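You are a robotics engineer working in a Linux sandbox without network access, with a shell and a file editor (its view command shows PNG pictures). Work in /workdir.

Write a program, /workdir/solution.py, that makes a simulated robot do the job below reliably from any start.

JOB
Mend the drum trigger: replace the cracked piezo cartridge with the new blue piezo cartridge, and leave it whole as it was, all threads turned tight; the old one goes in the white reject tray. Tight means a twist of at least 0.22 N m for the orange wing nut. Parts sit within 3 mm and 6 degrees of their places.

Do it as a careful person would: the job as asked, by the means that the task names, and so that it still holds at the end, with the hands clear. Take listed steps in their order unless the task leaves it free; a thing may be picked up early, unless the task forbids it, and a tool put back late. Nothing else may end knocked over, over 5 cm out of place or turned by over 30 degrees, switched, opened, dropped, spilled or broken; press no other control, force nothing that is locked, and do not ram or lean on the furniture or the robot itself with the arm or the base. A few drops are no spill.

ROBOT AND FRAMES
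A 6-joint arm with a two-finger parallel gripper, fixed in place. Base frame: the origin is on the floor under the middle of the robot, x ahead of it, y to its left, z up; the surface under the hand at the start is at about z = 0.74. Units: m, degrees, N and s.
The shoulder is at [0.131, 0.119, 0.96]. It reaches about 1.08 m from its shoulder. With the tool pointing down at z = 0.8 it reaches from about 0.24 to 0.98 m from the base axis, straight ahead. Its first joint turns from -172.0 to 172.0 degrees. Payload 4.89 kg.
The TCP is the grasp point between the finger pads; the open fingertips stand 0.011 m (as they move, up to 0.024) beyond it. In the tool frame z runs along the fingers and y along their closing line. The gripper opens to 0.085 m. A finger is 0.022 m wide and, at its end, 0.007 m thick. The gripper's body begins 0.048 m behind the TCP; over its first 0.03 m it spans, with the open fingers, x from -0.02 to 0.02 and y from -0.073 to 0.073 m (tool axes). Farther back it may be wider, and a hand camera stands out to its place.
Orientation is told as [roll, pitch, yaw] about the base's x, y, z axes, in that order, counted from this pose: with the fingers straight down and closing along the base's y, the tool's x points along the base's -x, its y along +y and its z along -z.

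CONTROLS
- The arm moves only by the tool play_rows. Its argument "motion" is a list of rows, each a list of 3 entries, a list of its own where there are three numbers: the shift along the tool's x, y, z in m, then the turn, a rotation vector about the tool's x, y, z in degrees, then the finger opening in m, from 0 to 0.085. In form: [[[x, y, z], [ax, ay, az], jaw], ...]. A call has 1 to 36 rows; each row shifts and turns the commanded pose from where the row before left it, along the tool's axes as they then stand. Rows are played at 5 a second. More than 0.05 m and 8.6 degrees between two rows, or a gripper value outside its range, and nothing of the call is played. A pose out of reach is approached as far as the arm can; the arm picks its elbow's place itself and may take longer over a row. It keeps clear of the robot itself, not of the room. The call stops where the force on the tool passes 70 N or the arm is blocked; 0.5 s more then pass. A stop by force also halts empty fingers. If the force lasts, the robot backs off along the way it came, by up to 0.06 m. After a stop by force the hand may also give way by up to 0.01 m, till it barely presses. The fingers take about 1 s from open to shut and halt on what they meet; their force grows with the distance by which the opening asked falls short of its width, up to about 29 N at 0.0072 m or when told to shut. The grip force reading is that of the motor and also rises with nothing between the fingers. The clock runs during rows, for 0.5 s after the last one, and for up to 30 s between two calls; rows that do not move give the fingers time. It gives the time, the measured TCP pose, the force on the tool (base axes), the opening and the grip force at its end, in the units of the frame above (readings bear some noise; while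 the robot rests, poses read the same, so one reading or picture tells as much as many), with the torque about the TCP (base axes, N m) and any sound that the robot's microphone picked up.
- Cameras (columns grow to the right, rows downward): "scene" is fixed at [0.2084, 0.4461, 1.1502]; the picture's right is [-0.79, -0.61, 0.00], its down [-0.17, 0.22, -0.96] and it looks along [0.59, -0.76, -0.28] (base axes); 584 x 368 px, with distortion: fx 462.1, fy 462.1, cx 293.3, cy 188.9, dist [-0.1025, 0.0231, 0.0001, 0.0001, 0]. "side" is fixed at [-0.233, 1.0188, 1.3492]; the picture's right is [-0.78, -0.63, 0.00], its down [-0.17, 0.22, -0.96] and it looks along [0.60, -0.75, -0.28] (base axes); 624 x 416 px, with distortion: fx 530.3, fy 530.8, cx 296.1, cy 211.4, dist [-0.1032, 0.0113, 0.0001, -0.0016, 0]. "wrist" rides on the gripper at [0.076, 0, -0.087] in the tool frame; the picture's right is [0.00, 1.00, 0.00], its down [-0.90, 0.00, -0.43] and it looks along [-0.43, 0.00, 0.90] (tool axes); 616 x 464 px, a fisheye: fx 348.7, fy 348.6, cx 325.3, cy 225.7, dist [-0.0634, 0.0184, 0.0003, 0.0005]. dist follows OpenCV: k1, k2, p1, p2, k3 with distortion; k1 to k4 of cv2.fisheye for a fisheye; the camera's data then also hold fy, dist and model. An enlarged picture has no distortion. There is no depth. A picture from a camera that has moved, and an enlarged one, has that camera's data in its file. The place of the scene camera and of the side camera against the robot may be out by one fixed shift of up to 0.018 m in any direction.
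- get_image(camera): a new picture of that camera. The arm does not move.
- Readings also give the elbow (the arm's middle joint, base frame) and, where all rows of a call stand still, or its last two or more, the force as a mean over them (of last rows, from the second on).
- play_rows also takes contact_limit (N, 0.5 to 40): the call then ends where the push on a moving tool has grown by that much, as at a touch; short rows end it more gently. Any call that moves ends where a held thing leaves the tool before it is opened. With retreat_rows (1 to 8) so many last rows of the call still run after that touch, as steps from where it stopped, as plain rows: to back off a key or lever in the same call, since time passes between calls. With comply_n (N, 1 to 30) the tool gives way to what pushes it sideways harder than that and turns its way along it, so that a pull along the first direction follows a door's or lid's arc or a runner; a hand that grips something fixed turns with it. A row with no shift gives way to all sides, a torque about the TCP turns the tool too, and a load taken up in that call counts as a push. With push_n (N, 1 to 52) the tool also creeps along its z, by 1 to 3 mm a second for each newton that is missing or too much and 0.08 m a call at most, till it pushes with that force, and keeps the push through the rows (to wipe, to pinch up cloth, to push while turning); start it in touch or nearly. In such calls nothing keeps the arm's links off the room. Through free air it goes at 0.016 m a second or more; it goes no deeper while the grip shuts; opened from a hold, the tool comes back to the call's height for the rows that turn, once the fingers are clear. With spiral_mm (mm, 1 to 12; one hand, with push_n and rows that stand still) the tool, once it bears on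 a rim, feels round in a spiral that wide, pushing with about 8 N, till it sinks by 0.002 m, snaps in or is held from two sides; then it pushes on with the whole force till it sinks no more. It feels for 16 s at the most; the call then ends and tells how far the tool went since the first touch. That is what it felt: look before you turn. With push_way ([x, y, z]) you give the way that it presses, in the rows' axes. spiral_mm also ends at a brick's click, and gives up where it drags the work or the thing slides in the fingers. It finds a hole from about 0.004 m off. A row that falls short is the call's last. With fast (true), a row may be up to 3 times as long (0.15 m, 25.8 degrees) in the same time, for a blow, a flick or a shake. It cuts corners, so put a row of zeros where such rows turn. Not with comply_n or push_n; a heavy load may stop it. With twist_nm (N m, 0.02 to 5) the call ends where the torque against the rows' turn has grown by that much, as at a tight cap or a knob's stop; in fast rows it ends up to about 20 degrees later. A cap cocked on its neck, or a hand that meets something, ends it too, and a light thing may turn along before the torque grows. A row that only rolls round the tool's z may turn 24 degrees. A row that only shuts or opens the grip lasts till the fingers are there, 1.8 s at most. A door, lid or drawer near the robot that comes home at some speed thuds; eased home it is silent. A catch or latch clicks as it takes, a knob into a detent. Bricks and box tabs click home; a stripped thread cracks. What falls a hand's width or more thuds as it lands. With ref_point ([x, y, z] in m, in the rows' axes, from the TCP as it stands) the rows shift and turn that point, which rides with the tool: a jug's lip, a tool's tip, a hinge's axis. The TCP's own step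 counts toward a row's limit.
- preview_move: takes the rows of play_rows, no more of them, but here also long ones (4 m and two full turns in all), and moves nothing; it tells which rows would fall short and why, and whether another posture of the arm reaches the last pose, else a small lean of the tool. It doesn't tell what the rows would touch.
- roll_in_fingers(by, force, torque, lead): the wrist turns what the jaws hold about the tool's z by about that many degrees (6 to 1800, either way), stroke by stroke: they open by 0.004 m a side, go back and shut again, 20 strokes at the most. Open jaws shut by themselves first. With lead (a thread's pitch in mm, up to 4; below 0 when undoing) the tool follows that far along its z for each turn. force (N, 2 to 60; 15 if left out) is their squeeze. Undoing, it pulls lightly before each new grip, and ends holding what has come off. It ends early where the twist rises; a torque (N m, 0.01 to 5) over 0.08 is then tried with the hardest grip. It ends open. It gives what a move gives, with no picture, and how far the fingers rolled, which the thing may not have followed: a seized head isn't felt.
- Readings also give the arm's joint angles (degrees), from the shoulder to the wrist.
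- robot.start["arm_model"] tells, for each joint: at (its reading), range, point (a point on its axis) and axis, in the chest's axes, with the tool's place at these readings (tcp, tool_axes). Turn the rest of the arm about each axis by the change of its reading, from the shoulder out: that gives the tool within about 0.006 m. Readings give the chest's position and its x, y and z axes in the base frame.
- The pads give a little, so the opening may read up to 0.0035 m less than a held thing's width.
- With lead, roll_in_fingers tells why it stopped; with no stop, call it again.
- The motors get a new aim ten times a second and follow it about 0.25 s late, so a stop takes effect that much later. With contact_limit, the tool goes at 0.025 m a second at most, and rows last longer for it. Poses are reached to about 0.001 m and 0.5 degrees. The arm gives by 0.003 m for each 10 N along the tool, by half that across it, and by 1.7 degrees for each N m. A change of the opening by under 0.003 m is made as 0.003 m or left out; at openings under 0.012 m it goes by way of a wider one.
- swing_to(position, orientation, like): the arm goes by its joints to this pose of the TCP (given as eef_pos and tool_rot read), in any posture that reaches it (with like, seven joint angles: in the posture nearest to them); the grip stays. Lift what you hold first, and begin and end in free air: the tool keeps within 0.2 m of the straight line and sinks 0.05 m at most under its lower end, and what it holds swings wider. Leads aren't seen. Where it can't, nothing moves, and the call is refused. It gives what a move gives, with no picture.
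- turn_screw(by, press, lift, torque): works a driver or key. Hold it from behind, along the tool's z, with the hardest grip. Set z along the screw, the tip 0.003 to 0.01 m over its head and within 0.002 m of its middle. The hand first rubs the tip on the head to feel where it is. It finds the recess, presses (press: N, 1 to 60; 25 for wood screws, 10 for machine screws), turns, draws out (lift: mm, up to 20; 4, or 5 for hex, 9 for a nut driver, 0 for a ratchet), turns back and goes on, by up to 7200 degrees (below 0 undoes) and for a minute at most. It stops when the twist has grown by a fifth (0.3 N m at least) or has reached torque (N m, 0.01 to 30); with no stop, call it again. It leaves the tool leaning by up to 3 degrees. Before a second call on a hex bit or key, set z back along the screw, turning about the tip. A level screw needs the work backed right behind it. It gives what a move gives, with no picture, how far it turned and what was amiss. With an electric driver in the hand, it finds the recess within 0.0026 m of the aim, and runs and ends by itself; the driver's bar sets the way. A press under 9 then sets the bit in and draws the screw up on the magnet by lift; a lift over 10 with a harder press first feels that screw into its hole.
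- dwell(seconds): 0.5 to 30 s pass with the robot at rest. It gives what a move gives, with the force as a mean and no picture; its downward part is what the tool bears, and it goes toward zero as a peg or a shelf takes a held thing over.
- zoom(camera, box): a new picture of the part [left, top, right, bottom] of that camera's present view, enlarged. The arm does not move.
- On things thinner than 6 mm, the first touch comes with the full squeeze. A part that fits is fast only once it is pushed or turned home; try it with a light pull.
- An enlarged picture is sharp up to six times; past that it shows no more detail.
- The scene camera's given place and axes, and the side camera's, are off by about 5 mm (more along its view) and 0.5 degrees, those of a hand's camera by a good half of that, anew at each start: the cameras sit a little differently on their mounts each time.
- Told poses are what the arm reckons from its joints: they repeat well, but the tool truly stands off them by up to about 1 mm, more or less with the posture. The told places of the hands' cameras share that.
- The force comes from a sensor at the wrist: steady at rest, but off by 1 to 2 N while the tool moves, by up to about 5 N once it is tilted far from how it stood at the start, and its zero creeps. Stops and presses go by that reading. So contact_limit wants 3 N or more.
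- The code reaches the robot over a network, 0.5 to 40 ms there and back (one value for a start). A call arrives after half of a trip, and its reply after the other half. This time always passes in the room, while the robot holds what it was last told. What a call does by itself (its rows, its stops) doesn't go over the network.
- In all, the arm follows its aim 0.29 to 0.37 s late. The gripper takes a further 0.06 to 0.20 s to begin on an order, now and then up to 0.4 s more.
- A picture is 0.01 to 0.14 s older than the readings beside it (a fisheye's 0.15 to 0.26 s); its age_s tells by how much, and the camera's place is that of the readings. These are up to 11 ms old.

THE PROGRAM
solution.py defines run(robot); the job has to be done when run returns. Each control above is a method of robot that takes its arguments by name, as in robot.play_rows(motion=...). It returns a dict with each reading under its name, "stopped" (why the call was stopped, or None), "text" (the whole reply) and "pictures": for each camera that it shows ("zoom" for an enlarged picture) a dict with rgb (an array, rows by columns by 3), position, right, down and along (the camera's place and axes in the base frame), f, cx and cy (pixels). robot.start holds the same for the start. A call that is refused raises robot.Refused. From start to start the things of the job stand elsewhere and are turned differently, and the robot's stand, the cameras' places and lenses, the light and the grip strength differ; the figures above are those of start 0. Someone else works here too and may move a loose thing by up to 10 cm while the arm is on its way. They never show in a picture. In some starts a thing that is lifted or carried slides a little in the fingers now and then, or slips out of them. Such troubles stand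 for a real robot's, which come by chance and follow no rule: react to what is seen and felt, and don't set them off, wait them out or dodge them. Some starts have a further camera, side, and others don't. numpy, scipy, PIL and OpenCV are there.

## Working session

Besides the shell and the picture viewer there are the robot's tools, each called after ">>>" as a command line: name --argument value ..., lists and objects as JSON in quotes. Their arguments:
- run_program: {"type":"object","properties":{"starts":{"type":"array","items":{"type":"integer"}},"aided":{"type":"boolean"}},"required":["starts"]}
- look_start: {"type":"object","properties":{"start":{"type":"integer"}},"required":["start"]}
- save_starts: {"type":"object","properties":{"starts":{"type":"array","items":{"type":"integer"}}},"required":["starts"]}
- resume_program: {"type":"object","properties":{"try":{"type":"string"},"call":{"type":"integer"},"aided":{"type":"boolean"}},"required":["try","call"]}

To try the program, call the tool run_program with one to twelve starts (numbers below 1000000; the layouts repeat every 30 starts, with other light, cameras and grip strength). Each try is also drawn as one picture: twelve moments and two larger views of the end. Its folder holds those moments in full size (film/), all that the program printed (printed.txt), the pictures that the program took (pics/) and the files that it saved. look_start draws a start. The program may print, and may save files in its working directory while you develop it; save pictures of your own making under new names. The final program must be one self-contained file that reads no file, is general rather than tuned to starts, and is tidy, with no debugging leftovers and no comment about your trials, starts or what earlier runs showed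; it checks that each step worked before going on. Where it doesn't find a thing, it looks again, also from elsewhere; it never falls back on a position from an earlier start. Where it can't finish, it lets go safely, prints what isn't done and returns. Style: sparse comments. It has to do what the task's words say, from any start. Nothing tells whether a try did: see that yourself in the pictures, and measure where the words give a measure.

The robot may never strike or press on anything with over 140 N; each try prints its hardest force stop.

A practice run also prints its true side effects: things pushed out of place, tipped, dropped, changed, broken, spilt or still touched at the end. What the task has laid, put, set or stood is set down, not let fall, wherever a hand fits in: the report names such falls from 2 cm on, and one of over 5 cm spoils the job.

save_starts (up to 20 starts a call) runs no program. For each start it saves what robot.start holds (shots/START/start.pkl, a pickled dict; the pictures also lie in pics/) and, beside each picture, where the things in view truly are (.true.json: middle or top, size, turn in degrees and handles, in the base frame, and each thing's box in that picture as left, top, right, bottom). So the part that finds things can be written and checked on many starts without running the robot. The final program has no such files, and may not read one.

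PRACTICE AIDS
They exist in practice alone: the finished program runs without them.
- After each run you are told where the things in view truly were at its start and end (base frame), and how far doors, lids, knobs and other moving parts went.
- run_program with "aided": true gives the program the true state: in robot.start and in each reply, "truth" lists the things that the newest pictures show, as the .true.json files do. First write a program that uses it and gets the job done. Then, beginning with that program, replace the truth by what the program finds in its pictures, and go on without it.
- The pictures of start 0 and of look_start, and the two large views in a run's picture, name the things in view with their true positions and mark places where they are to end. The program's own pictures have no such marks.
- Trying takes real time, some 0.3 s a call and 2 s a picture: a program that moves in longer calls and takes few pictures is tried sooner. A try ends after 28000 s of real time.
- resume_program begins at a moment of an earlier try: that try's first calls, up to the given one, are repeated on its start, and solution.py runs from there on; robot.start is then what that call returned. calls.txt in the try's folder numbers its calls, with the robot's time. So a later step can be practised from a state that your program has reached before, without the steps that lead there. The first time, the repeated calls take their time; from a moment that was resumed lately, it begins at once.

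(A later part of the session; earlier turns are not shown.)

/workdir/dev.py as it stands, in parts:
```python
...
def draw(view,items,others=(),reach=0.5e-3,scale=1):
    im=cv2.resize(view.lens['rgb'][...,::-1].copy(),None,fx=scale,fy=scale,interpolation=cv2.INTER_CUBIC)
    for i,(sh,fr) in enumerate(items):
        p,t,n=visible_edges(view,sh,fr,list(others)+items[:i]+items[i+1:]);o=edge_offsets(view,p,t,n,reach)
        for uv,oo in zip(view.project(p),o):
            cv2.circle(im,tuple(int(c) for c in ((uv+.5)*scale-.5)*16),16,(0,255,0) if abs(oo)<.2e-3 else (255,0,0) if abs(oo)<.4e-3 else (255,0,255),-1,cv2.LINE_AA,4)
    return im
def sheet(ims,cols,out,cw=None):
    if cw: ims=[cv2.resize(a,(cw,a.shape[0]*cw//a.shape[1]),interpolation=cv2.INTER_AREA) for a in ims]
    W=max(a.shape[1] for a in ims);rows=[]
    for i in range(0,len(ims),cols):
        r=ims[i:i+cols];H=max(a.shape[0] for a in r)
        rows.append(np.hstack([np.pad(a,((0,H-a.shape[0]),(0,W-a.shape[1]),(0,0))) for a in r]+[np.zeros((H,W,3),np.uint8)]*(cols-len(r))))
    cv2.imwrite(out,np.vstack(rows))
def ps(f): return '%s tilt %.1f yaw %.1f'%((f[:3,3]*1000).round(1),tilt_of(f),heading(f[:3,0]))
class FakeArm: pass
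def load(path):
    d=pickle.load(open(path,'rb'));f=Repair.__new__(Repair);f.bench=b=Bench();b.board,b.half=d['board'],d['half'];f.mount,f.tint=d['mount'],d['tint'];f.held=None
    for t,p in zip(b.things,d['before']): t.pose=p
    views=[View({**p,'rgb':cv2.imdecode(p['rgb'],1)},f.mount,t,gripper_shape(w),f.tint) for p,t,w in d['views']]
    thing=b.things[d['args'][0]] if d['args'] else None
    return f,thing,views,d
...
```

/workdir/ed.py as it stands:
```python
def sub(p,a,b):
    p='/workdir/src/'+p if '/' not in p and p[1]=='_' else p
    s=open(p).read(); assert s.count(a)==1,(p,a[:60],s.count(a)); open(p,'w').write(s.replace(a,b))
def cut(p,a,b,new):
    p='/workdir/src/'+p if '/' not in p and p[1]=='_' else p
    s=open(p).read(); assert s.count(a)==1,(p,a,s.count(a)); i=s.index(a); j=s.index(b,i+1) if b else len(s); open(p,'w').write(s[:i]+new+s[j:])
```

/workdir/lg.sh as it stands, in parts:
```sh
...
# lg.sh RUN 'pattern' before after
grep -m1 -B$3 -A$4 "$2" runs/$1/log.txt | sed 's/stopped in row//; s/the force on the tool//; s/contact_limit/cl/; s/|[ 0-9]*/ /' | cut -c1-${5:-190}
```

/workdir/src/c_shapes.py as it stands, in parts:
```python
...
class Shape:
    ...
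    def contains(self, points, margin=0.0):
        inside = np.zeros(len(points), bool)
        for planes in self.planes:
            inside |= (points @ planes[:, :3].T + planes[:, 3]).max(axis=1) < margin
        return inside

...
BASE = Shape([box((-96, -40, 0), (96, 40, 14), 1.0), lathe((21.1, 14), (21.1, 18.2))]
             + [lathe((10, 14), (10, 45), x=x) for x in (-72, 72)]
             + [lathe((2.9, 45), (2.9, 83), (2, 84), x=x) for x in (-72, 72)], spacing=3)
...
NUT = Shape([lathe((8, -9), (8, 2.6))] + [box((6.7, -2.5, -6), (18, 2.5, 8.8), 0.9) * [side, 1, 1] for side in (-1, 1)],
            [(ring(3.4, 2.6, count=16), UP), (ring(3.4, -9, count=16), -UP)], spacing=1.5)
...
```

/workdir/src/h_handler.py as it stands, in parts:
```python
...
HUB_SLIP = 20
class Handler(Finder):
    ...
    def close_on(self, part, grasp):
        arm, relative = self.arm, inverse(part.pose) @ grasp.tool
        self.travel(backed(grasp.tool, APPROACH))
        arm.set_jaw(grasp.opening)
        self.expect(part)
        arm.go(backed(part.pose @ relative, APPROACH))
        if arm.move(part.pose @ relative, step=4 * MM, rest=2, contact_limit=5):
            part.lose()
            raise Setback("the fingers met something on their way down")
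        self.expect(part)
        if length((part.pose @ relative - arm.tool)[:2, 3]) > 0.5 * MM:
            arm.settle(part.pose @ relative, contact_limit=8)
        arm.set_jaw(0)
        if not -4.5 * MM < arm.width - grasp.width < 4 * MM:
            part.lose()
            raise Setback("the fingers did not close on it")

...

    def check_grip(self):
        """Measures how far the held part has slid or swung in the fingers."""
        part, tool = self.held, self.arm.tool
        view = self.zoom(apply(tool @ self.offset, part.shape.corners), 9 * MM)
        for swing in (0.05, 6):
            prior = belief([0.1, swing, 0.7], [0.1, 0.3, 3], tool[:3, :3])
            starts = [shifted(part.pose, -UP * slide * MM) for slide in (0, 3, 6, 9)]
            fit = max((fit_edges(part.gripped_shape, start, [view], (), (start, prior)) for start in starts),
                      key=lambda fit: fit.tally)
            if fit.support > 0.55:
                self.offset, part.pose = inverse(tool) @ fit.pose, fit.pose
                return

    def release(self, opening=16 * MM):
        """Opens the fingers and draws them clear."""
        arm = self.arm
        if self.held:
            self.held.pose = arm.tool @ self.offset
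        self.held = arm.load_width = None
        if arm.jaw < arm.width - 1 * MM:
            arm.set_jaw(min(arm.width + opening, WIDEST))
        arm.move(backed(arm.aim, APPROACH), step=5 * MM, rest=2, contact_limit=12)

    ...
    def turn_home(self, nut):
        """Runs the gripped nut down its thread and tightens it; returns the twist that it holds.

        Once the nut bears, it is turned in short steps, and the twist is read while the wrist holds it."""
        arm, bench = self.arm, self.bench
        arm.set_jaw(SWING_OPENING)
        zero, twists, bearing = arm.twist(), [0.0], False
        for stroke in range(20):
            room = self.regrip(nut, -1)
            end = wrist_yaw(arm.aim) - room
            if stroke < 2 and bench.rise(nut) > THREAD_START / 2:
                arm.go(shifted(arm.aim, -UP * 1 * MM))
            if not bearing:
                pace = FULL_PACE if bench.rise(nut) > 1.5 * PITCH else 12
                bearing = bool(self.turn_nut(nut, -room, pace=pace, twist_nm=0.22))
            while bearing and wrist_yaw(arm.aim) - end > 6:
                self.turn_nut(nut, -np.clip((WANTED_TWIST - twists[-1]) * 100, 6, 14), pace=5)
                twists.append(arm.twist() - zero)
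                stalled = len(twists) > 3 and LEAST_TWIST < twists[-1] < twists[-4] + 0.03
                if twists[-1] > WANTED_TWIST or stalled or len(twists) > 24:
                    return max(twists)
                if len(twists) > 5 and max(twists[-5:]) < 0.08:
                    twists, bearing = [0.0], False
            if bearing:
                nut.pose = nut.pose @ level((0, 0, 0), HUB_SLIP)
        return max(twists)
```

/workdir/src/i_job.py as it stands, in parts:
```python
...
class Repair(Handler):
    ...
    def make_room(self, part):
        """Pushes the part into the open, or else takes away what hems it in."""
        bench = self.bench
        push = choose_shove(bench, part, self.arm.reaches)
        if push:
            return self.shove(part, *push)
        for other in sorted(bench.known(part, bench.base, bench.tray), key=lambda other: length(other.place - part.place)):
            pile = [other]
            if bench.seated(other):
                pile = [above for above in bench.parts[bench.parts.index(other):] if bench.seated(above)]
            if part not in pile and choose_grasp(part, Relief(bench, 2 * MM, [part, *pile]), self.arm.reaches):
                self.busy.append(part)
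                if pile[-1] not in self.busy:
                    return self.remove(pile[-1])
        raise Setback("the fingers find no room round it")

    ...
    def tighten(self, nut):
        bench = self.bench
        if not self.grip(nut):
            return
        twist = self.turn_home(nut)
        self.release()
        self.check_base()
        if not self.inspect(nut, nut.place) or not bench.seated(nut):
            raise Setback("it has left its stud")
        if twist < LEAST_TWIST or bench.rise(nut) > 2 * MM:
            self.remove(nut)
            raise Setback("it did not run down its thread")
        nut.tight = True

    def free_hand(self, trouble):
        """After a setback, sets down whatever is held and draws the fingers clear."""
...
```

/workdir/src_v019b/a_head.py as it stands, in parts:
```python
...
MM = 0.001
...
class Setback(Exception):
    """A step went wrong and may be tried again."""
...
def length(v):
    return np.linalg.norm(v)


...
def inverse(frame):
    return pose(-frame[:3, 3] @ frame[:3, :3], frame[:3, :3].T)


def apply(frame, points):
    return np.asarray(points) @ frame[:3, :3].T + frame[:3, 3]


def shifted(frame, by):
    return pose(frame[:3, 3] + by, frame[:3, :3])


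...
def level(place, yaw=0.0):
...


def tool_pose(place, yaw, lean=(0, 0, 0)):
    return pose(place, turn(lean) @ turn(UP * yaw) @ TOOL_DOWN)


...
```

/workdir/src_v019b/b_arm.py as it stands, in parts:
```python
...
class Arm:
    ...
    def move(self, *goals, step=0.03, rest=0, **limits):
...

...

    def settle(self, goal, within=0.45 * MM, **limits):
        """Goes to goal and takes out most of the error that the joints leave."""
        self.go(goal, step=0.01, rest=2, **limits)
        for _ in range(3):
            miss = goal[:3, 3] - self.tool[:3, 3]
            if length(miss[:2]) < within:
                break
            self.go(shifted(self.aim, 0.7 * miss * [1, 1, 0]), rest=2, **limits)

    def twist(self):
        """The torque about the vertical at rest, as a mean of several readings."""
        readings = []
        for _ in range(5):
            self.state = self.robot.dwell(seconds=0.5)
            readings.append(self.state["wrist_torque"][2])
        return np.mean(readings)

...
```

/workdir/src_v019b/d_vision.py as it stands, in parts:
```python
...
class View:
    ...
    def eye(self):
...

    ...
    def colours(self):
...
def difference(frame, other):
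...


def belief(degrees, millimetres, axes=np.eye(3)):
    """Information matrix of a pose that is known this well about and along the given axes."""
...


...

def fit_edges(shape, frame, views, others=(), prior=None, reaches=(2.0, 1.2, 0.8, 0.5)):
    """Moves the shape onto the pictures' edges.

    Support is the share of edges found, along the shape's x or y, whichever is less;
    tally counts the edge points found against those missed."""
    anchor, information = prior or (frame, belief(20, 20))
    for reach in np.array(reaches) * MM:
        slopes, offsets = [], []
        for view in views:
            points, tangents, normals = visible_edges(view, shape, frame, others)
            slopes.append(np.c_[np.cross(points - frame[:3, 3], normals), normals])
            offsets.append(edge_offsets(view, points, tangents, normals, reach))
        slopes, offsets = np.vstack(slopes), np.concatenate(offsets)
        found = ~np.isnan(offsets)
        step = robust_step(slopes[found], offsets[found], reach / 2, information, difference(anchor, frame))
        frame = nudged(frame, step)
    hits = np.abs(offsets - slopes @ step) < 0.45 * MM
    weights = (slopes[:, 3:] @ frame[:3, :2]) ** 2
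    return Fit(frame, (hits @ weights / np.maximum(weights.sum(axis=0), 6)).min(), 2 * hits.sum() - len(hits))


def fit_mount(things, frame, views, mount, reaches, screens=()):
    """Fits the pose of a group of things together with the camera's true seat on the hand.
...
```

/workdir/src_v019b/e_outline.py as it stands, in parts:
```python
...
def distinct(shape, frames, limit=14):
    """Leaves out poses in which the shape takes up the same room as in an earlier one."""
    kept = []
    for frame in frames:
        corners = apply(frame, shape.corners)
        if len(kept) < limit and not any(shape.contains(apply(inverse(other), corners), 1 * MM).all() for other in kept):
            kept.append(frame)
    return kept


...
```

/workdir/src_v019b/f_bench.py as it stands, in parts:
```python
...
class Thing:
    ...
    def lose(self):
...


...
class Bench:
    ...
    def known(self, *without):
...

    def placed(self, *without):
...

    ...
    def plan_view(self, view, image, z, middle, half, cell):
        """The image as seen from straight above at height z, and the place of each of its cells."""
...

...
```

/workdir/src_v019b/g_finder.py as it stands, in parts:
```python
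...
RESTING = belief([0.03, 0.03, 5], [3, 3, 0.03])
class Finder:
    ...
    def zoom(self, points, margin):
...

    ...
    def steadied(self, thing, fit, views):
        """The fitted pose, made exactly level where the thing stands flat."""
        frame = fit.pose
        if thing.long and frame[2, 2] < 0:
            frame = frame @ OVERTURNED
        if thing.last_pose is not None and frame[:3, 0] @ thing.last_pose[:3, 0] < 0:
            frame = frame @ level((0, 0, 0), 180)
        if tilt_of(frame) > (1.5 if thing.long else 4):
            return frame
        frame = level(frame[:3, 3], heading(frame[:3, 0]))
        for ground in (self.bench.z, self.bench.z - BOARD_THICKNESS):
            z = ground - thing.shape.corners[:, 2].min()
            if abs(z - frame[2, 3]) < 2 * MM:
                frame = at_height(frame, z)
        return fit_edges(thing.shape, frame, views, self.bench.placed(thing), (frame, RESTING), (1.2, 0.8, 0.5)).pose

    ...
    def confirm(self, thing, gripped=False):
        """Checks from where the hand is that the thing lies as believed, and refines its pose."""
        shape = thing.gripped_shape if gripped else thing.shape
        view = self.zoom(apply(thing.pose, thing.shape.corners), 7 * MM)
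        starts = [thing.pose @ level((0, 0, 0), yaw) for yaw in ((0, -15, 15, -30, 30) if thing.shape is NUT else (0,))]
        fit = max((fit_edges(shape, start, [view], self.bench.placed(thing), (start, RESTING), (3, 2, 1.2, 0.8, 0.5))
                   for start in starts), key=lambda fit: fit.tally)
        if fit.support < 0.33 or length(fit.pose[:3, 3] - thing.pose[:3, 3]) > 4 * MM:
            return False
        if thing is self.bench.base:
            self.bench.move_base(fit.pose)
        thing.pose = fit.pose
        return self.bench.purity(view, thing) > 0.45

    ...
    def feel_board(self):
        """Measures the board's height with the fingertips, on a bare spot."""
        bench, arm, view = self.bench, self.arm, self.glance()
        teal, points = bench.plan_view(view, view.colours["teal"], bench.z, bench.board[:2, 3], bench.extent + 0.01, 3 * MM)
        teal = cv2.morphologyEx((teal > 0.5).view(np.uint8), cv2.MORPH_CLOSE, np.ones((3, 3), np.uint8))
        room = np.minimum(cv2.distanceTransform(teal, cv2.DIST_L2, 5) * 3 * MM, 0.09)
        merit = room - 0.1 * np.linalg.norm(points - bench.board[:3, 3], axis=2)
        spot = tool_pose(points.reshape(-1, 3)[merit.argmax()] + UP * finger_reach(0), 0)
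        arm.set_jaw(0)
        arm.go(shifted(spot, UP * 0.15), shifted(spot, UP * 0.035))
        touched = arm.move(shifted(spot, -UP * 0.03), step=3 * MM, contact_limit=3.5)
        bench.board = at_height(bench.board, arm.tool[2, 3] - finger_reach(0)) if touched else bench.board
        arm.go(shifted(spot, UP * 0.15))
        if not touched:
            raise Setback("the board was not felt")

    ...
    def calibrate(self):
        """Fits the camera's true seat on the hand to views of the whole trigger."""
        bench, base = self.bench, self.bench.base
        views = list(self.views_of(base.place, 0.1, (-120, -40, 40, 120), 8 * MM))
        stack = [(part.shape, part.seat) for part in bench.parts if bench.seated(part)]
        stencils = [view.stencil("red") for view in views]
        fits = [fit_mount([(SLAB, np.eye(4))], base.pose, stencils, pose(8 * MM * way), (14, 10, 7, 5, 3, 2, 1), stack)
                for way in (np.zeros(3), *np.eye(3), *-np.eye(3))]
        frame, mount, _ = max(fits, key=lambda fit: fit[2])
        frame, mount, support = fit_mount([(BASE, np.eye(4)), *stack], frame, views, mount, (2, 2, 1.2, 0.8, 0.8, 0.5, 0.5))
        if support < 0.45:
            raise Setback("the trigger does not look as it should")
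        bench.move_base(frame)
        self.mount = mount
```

```bash
cd /workdir && python3 - <<'E'
from ed import *
cut('h_handler.py','    def check_grip(self):','    def release(self', '''    def check_grip(self):
        """Measures how far the held part has slid in the fingers: downward, or else in any way that the pads allow."""
        part, tool, fits = self.held, self.arm.tool, []
        view = self.zoom(apply(tool @ self.offset, part.shape.corners), 9 * MM)
        for swing, play, asides, doubt in ((0.05, 0.1, [0], 0), (6, 3, [0, -3, 3], 18)):
            prior = belief([0.1, swing, 0.7], [play, 0.3, 3], tool[:3, :3])
            for aside, slide in product(asides, (0, 3, 6, 9)):
                start = tool @ shifted(self.offset, np.array([aside, 0, slide]) * MM)
                fit = fit_edges(part.gripped_shape, start, [view], (), (start, prior))
                fits.append(fit._replace(tally=fit.tally - doubt))
            best = max(fits, key=lambda fit: fit.tally)
            if best.support > 0.85:
                break
        if best.support > 0.55:
            self.offset, part.pose = inverse(tool) @ best.pose, best.pose

''')
cut('b_arm.py','    def settle(self','    def twist(self','''    def settle(self, goal, within=0.45 * MM, **limits):
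        """Goes to goal and takes out most of the error that the joints leave; returns why it stopped, or None."""
        stop = self.move(goal, step=0.01, rest=2, **limits)
        for _ in range(3):
            miss = goal[:3, 3] - self.tool[:3, 3]
            if stop or length(miss[:2]) < within:
                break
            stop = self.move(shifted(self.aim, 0.7 * miss * [1, 1, 0]), rest=2, **limits)
        return stop

''')
sub('h_handler.py','''        if length((part.pose @ relative - arm.tool)[:2, 3]) > 0.5 * MM:
            arm.settle(part.pose @ relative, contact_limit=8)
''','''        aside = length((part.pose @ relative - arm.tool)[:2, 3])
        if aside > 0.5 * MM and arm.settle(part.pose @ relative, contact_limit=8):
            part.lose()
            raise Setback("the fingers met something beside it")
''')
E
for s in 6 11 13 14 16 17 19; do echo "== $s"; grep -B2 -A2 spiral runs/020_start$s/log.txt | grep -v confirm | sed 's/stopped in row//; s/the force on the tool//; s/contact_limit/cl/; s/|[ 0-9]*/ /; s/the tool went since the first touch//' | cut -c1-200; done
```

```text
== 6
  726 > check_grip =  #79 sup 0.92 [714.7 33.0 853.5] t0.1 y-89.9 offset [0.4 0.3 17.6] t179.8 y0.2
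  730 stop {'cl': 4}  5:   at [714.8  33.7 857.1] 90.3 goal [715.   33.2 845.4] F [-0.1, -0.1, -0.1] Tz 0.03 w 0.016
  735 stop {'push_n': 6, 'spiral_mm': 3}  3: it sank and bears agai at [714.3  33.6 847.8] 90.3 goal [714.8  33.7 857.1] F [2.6, 0.4, -0.2] Tz 0.04 w 0.016 : [-0.0001, -0.0002, -0.0001]
  740 take_stock
== 11
  754 > check_grip =  #82 sup 0.96 [664.4 31.0 854.6] t0.1 y-90.1 offset [-0.2 -0.0 16.1] t179.7 y-0.1
  761 stop {'cl': 4}  4:   at [665.8  30.7 856.5] 89.8 goal [665.8  30.9 843.8] F [0.2, 0.4, 0.5] Tz 0.0 w 0.0158
  764 stop {'push_n': 6, 'spiral_mm': 3}  3: it sank and bears agai at [665.3  30.7 847.1] 89.7 goal [665.8  30.7 856.5] F [0.0, 0.7, 1.2] Tz -0.02 w 0.0158 : [-0.0007, 0.0, -0.0094]
  768 take_stock
== 13
  716 > check_grip =  #80 sup 0.90 [713.9 -18.0 854.0] t0.2 y-89.4 offset [0.7 0.0 15.8] t179.8 y-0.1
  719 stop {'cl': 4}  5:   at [714.1 -16.9 856.1] 90.5 goal [714.2 -17.  843.6] F [0.5, 0.1, 0.8] Tz -0.02 w 0.0161
  722 stop {'push_n': 6, 'spiral_mm': 3}  3: it sank and bears agai at [714.2 -16.3 846.6] 90.5 goal [714.1 -16.9 856.1] F [0.3, -0.3, 1.7] Tz 0.0 w 0.0161 : [0.0002, 0.0005, -0.0088]
  726 take_stock
--
  958 > check_grip =  #94 sup 0.88 [715.0 -161.4 853.4] t0.2 y-90.3 offset [-0.4 0.4 16.6] t179.9 y0.6
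  964 stop {'cl': 4}  4:   at [ 714.9 -161.2  855.7] 90.3 goal [ 713.1 -161.7  844.4] F [0.2, -0.1, 0.5] Tz 0.0 w 0.0161
  970 stop {'push_n': 6, 'spiral_mm': 3}  3: it sank and bears agai at [ 713.9 -161.   846.7] 90.3 goal [ 714.9 -161.2  855.7] F [2.4, -0.1, 1.2] Tz 0.01 w 0.0161 : [-0.0002, 0.0, -0.0001]
  974 take_stock
== 14
  740 > check_grip =  #79 sup 0.98 [714.7 34.3 853.8] t0.0 y-89.7 offset [-0.6 0.3 16.1] t180.0 y-0.2
  743 stop {'cl': 4}  4:   at [715.1  33.3 855.9] 90.1 goal [715.2  33.1 843.7] F [0.1, 0.0, -0.2] Tz 0.01 w 0.016
  748 stop {'push_n': 6, 'spiral_mm': 3}  3: it sank and bears agai at [714.8  33.8 846.7] 90.1 goal [715.1  33.3 855.9] F [-0.2, 0.1, 0.9] Tz 0.0 w 0.016 : [0.0, 0.0001, 0.0]
  752 take_stock
--
  992 > check_grip =  #93 sup 0.97 [715.6 -109.7 852.8] t0.2 y-90.3 offset [0.4 0.1 16.5] t179.9 y0.3
  999 stop {'cl': 4}  5:   at [ 714.5 -109.9  855.6] 90.0 goal [ 713.5 -109.7  844.1] F [0.5, 1.2, -0.1] Tz 0.02 w 0.016
 1005 stop {'push_n': 6, 'spiral_mm': 3}  3: it sank and bears agai at [ 714.5 -109.3  846.3] 90.0 goal [ 714.5 -109.9  855.6] F [2.2, 0.5, 1.4] Tz 0.03 w 0.016 : [-0.0001, 0.0, -0.0001]
 1009 take_stock
== 16
  643 > check_grip =  #63 sup 0.94 [664.6 12.4 848.8] t0.5 y90.6 offset [-0.8 -0.0 18.3] t179.6 y-180.0
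  649 stop {'cl': 4}  4:   at [665.5  11.2 854.8] 90.7 goal [665.5  10.8 813.5] F [0.5, 0.4, -1.3] Tz 0.01 w 0.044
  657 stop {'push_n': 6, 'spiral_mm': 3}  3: it sank and bears agai at [665.1  11.4 817.1] 91.0 goal [665.5  11.2 854.8] F [-0.3, -0.2, -1.4] Tz 0.01 w 0.044 : [-0.0003, 0.0004, -0.0207]
  661 take_stock
--
  732 > check_grip =  #79 sup 0.95 [663.4 84.2 854.2] t0.2 y-89.1 offset [0.0 0.1 17.2] t179.9 y0.2
  739 stop {'cl': 4}  4:   at [664.1  83.5 857.3] 91.1 goal [664.7  83.6 845.5] F [0.2, 0.5, -0.4] Tz 0.02 w 0.0161
  742 stop {'push_n': 6, 'spiral_mm': 3}  3: it sank and bears agai at [663.7  84.4 847.6] 91.1 goal [664.1  83.5 857.3] F [0.4, 0.3, 0.9] Tz 0.02 w 0.0161 : [-0.0006, 0.0007, -0.0094]
  747 take_stock
--
  984 > check_grip =  #93 sup 0.97 [665.2 -59.9 854.4] t0.1 y-89.8 offset [0.4 -0.0 16.5] t179.9 y-0.0
  987 stop {'cl': 4}  5:   at [665.5 -59.5 857.2] 90.2 goal [664.9 -59.2 844.6] F [-0.8, 0.9, 0.3] Tz 0.02 w 0.0161
  991 stop {'push_n': 6, 'spiral_mm': 3}  3: it sank and bears agai at [665.  -58.9 847.5] 90.2 goal [665.5 -59.5 857.2] F [0.2, 0.2, 1.4] Tz 0.01 w 0.0161 : [-0.0005, 0.0004, -0.0094]
  995 take_stock
== 17
  727 > check_grip =  #79 sup 0.92 [814.8 -17.3 855.2] t0.1 y-89.9 offset [-0.8 0.9 16.9] t179.9 y-0.0
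  734 stop {'cl': 4}  5:   at [815.2 -17.8 857.4] 90.1 goal [816.1 -18.6 845.9] F [-0.4, -0.1, 0.7] Tz 0.03 w 0.016
  738 stop {'push_n': 6, 'spiral_mm': 3}  3: it sank and bears agai at [814.6 -17.6 848.1] 90.1 goal [815.2 -17.8 857.4] F [1.2, 0.4, 1.2] Tz 0.04 w 0.016 : [-0.0008, 0.0008, -0.0097]
  742 take_stock
--
  977 > check_grip =  #93 sup 0.94 [815.8 -162.0 854.8] t0.2 y-90.5 offset [0.4 0.6 16.6] t179.8 y0.6
  982 stop {'cl': 4}  5:   at [ 815.1 -161.4  858. ] 90.1 goal [ 812.9 -161.3  845.6] F [0.8, 0.0, 0.2] Tz 0.04 w 0.016
  986 stop {'push_n': 6, 'spiral_mm': 3}  3: it sank and bears agai at [ 814.4 -160.6  848.3] 90.1 goal [ 815.1 -161.4  858. ] F [-0.4, 0.2, 1.0] Tz 0.03 w 0.016 : [-0.0006, 0.0008, -0.0097]
  990 take_stock
== 19
  734 > check_grip =  #80 sup 0.91 [713.7 -17.5 853.3] t0.4 y-89.4 offset [-0.8 0.4 15.4] t179.8 y-0.1
  739 stop {'cl': 4}  4:   at [714.2 -18.3 855.3] 90.5 goal [715.  -18.9 843.1] F [0.4, 0.1, -0.8] Tz 0.02 w 0.016
  746 stop {'push_n': 6, 'spiral_mm': 3}  3: it sank and bears agai at [714.1 -18.  846.3] 90.6 goal [714.2 -18.3 855.3] F [0.7, 0.5, 1.4] Tz 0.03 w 0.016 : [-0.0001, 0.0, -0.0001]
  750 take_stock
--
  978 > check_grip =  #94 sup 0.96 [717.0 -161.4 853.2] t0.0 y-89.8 offset [-0.5 0.3 16.6] t179.8 y0.9
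  984 stop {'cl': 4}  4:   at [ 714.9 -162.1  856. ] 91.1 goal [ 713.  -162.   844.2] F [0.1, 0.1, 0.1] Tz 0.02 w 0.016
  987 stop {'push_n': 6, 'spiral_mm': 3}  3: it sank and bears agai at [ 715.1 -161.3  846.5] 91.2 goal [ 714.9 -162.1  856. ] F [0.8, -0.6, 0.4] Tz 0.03 w 0.016 : [0.0, 0.0005, -0.0091]
  991 take_stock
```

```bash
cd /workdir && python3 - <<'E'
from ed import *
sub('e_outline.py','''        if len(kept) < limit and not any(shape.contains(apply(inverse(other), corners), 1 * MM).all() for other in kept):
            kept.append(frame)
    return kept
''','''        if not any(shape.contains(apply(inverse(other), corners), 1 * MM).all() for other in kept):
            kept.append(frame)
        if len(kept) == limit:
            break
    return kept
''')
sub('g_finder.py','''        teal, points = bench.plan_view(view, view.colours["teal"], bench.z, bench.board[:2, 3], bench.extent + 0.01, 3 * MM)
''','''        teal, points = bench.plan_view(view, view.colours["teal"], bench.z, bench.board[:2, 3],
                                       bench.extent + 0.01, 3 * MM)
''')
sub('g_finder.py','''        frame, mount, support = fit_mount([(BASE, np.eye(4)), *stack], frame, views, mount, (2, 2, 1.2, 0.8, 0.8, 0.5, 0.5))
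''','''        frame, mount, support = fit_mount([(BASE, np.eye(4)), *stack], frame, views, mount,
                                          (2, 2, 1.2, 0.8, 0.8, 0.5, 0.5))
''')
sub('i_job.py','''        for other in sorted(bench.known(part, bench.base, bench.tray), key=lambda other: length(other.place - part.place)):
''','''        neighbours = bench.known(part, bench.base, bench.tray)
        for other in sorted(neighbours, key=lambda other: length(other.place - part.place)):
''')
sub('i_job.py','''        nut.tight = True
''','''        nut.tight = True
        print(f"The {nut.name} is tightened to {twist:.2f} N m.")
''')
E
./build.sh chaos.py && python3 lint.py; awk 'length>120{print FILENAME": "FNR": "length}' src/*.py
cat > t12.py <<'E'
exec(open('/workdir/dev.py').read())
cs=[c for c in pickle.load(open('v/grips.pkl','rb')) if any(k in c[0] for k in ('020_start1801','019_start1514','020_start10/','017_start8/'))]
for p,i,off in cs:
    f,_,views,d=load(p);v=views[0];f.held=f.bench.things[i];f.offset=off;f.arm=FakeArm();f.arm.tool=v.tool;f.zoom=lambda *a:v
    f.held.pose=v.tool@off;t=time.time();f.check_grip();df=difference(f.offset,off);print(p,f.held.name,np.degrees(df[:3]),df[3:]*1e3,'%.2fs'%(time.time()-t))
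E
python3 t12.py
```

```text
1819 solution.py
undefined [] attrs []
unused [] ['TRUTH']
runs/017_start8/v048.pkl new cartridge [0.   0.   0.01] [ 0.03  0.29 -0.3 ] 0.02s
runs/017_start8/v056.pkl cushion cap [-0.   -0.    0.02] [ 0.02 -0.08 -0.03] 0.02s
runs/017_start8/v064.pkl strike plate [-0.   -0.01  0.14] [-0.59  0.02  0.52] 0.07s
runs/017_start8/v072.pkl rubber pad [-0.    0.    0.01] [ 0.01 -0.06  0.66] 0.07s
runs/017_start8/v080.pkl first wing nut [ 0.    0.   -0.13] [-0.01  0.29 -0.63] 0.02s
runs/017_start8/v094.pkl second wing nut [-0.   -0.   -0.12] [ 0.   -0.45 -0.22] 0.02s
runs/019_start1514/v053.pkl new cartridge [-0. -0.  0.] [ 0.03  0.1  -0.27] 0.02s
runs/019_start1514/v061.pkl cushion cap [ 0.   -0.    0.02] [ 0.03 -0.15  0.  ] 0.02s
runs/019_start1514/v075.pkl strike plate [-0.   -0.    0.03] [-0.01 -0.22  0.  ] 0.02s
runs/019_start1514/v096.pkl rubber pad [-0.    0.01  0.08] [ 0.03 -0.38  3.17] 0.02s
runs/019_start1514/v127.pkl first wing nut [0. 0. 0.] [0. 0. 0.] 0.10s
runs/019_start1514/v137.pkl second wing nut [0.01 0.   0.2 ] [ 0.    0.25 -0.21] 0.02s
runs/020_start10/v047.pkl new cartridge [-0.   -0.    0.01] [ 0.04 -0.05  0.32] 0.02s
runs/020_start10/v055.pkl cushion cap [0.   0.   0.02] [-0.03 -0.02 -0.19] 0.02s
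runs/020_start10/v063.pkl strike plate [ 0.   -0.01  0.01] [ 0.04 -0.21 -0.18] 0.02s
runs/020_start10/v071.pkl rubber pad [ 0.    0.   -0.21] [-0.03  0.08  3.05] 0.07s
runs/020_start10/v079.pkl first wing nut [0.01 0.   0.14] [ 0.   -0.06  0.05] 0.03s
runs/020_start10/v093.pkl second wing nut [-0.   -0.   -0.17] [ 0.   -0.07 -0.06] 0.02s
runs/020_start1801/v062.pkl new cartridge [ 0.   -0.33 -0.02] [-2.68 -0.31  3.8 ] 0.10s
runs/020_start1801/v064.pkl new cartridge [ 0.   -4.99 -0.02] [-3.3   0.26  3.07] 0.10s
runs/020_start1801/v076.pkl new cartridge [ 0.   -0.    0.01] [-0.01 -0.23 -0.75] 0.02s
runs/020_start1801/v084.pkl cushion cap [ 0.   -0.    0.01] [ 0.01  0.05 -0.14] 0.02s
runs/020_start1801/v086.pkl cushion cap [ 0.   -0.    0.01] [-0.    0.14  0.04] 0.02s
runs/020_start1801/v117.pkl cushion cap [-0. -0. -0.] [0.02 0.21 0.21] 0.02s
runs/020_start1801/v125.pkl strike plate [-0.   -0.01 -0.02] [-0.03  0.02 -0.3 ] 0.02s
runs/020_start1801/v133.pkl rubber pad [-0.    0.01  0.07] [ 0.02 -0.05 -0.33] 0.07s
runs/020_start1801/v141.pkl first wing nut [-0.    0.   -0.07] [ 0.   -0.31 -0.03] 0.02s
runs/020_start1801/v151.pkl second wing nut [-0.   -0.   -0.06] [ 0.    0.39 -0.5 ] 0.02s
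```

```bash
cd /workdir && cat > t13.py <<'E'
exec(open('/workdir/dev.py').read())
cs=[c for c in pickle.load(open('v/grips.pkl','rb')) if any(k in c[0] for k in ('019_start1514/v127','019_start9/v093','018_start1513/v093','019_start9/v079'))]
ims=[]
for p,i,off in cs:
    f,_,views,d=load(p);v=views[0];ims.append(draw(v,[(NUT,v.tool@off)]));print(p,ps(off))
sheet(ims,4,'v/m.png',450)
E
python3 t13.py; grep -B7 -A6 '#93' runs/019_start9/log.txt | cut -c1-200
```

```text
runs/018_start1513/v093.pkl [-0.3  0.2 16.1] tilt 179.9 yaw 0.2
runs/019_start1514/v127.pkl [-0.1 -0.7 16. ] tilt 179.9 yaw -179.6
runs/019_start9/v079.pkl [ 0.1  0.6 16.6] tilt 179.9 yaw -0.1
runs/019_start9/v093.pkl [-0.3  0.3 16.9] tilt 179.9 yaw 0.8
  934| 821   close_on second grasp(yaw89 lean0 w16.0 o36 sq1)
  941| 825    > confirm second = True #89 sup 1.00 0.99 [712.0 -189.2 757.8] t0.2 y-90.6
  946| 828    > confirm second = True #90 sup 1.00 0.99 [712.0 -189.1 757.8] t0.2 y-90.6
  951| 832    > confirm second = True #91 sup 0.99 0.99 [711.5 -188.8 757.8] t0.2 y-90.7
  951| 832   > take second =  offset [-0.3 0.3 16.9] t179.9 y0.8
  951| 832   seat second
  956| 837    > confirm base = True #92 sup 0.86 1.0 [763.4 -38.2 748.9] t0.1 y90.6
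  956| 838    > check_grip =  #93 sup 0.37 [766.2 -111.8 853.6] t0.1 y-89.7 offset [-0.3 0.3 16.9] t179.9 y0.8
  963| 844      stop {'contact_limit': 4} stopped in row 5: the force on the tool  at [ 764.3 -111.4  856.9] 91.1 goal [ 762.3 -111.3  844.7] F [0.7, 0.8, -0.4] Tz -0.01 w 0.0155
  966| 848      stop {'push_n': 6, 'spiral_mm': 3} stopped in row 3: it sank and bears agai at [ 764.  -110.2  846.9] 91.2 goal [ 764.3 -111.4  856.9] F [-1.4, 0.2, 0.3] Tz -0.02 w 0.0155 the tool wen
  971| 852   > confirm second = True #94 sup 0.92 0.99 [763.7 -110.7 830.8] t0.0 y-100.2
  971| 852  take_stock
  980| 858   > confirm base = True #95 sup 1.00 1.0 [763.5 -38.8 748.9] t0.1 y90.3
  980| 859   > confirm pad = True #96 sup 1.00 0.91 [763.7 -39.6 808.9] t0.0 y90.2
```

View /workdir/v/m.png

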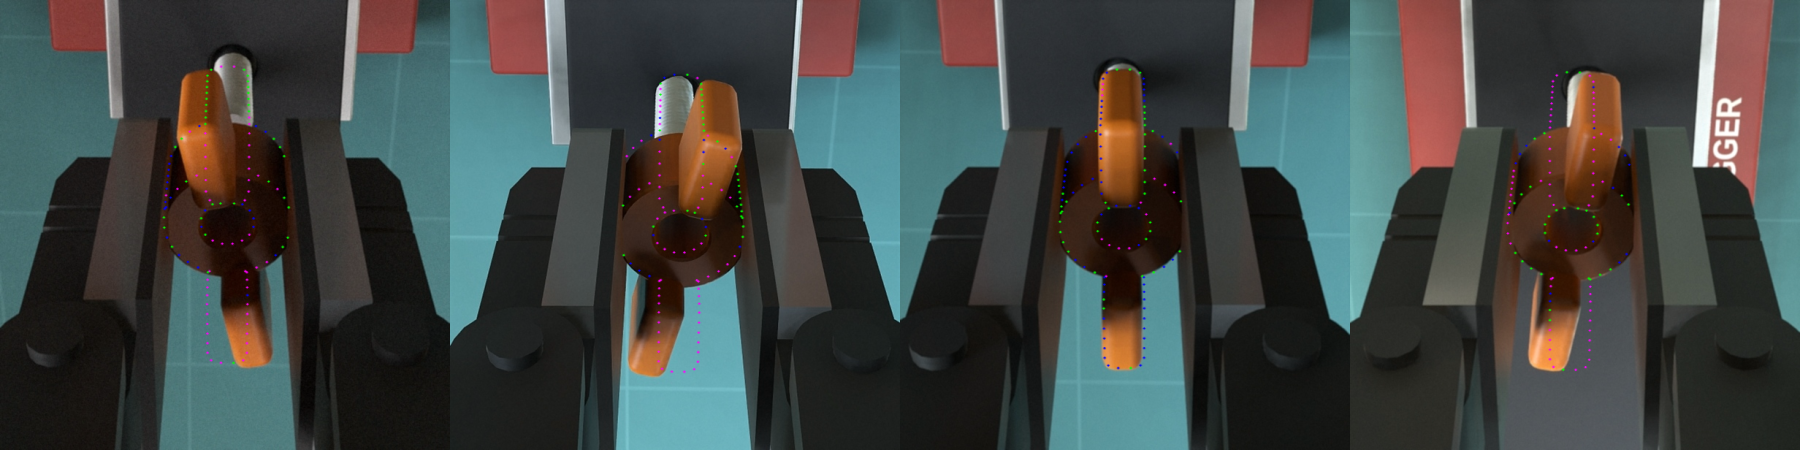

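```bash
cd /workdir && python3 - <<'E'
from ed import *
cut('h_handler.py','    def check_grip(self):','    def release(self', '''    def check_grip(self):
        """Measures how far the held part has slid in the fingers: downward, or else in any way that the pads allow."""
        part, tool = self.held, self.arm.tool
        view = self.zoom(apply(tool @ self.offset, part.shape.corners), 9 * MM)

        def best_fit(degrees, millimetres, asides, spins):
            prior = belief(degrees, millimetres, tool[:3, :3])
            starts = [tool @ shifted(self.offset, np.array([aside, 0, slide]) * MM) @ spun(spin)
                      for aside, slide, spin in product(asides, (0, 3, 6, 9), spins)]
            return likeliest(fit_edges(part.gripped_shape, start, [view], (), (start, prior)) for start in starts)

        fit = best_fit([0.1, 0.05, 0.7], [0.1, 0.3, 3], [0], [0])
        if fit.support < 0.85:
            spins = (0, -14, 14) if part.shape is NUT else (0,)
            freer = best_fit([0.1, 6, 0.7 if part.long else 8], [3, 0.3, 3], (0, -3, 3), spins)
            fit = freer if freer.tally > fit.tally + 18 else fit
        if fit.support > 0.55:
            self.offset, part.pose = inverse(tool) @ fit.pose, fit.pose

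''')
sub('a_head.py','''def tool_pose(place''','''def spun(yaw):
    return level((0, 0, 0), yaw)


def tool_pose(place''')
sub('d_vision.py','''def fit_edges(shape''','''def likeliest(fits):
    return max(fits, key=lambda fit: fit.tally)


def fit_edges(shape''')
sub('g_finder.py','''        starts = [thing.pose @ level((0, 0, 0), yaw) for yaw in ((0, -15, 15, -30, 30) if thing.shape is NUT else (0,))]
        fit = max((fit_edges(shape, start, [view], self.bench.placed(thing), (start, RESTING), (3, 2, 1.2, 0.8, 0.5))
                   for start in starts), key=lambda fit: fit.tally)
''','''        starts = [thing.pose @ spun(yaw) for yaw in ((0, -15, 15, -30, 30) if thing.shape is NUT else (0,))]
        others = self.bench.placed(thing)
        fit = likeliest(fit_edges(shape, start, [view], others, (start, RESTING), (3, 2, 1.2, 0.8, 0.5))
                        for start in starts)
''')
sub('g_finder.py','frame @ level((0, 0, 0), 180)','frame @ spun(180)')
sub('h_handler.py','nut.pose @ level((0, 0, 0), HUB_SLIP)','nut.pose @ spun(HUB_SLIP)')
E
./build.sh chaos.py && python3 lint.py; awk 'length>120{print FILENAME": "FNR": "length}' src/*.py
sed -i "s/('020_start1801','019_start1514','020_start10\/','017_start8\/')/('020_start1801\/v06','019_start1514\/v127','019_start9\/v093','018_start1513\/v093')/" t12.py; python3 t12.py
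```

```text
1831 solution.py
undefined [] attrs []
unused [] ['TRUTH']
runs/018_start1513/v093.pkl first wing nut [  0.02  -0.26 -11.54] [-1.53  0.09  1.12] 0.22s
runs/019_start1514/v127.pkl first wing nut [-0.2  -1.48 16.09] [-0.42 -0.01 -0.41] 0.22s
runs/019_start9/v093.pkl second wing nut [-0.01 -0.07 10.37] [ 0.06  0.26 -0.27] 0.23s
runs/020_start1801/v062.pkl new cartridge [-0.   -0.35 -1.73] [-2.73 -0.31  3.88] 0.09s
runs/020_start1801/v064.pkl new cartridge [-0.03 -4.87 -2.02] [-3.22  0.26  2.96] 0.09s
```

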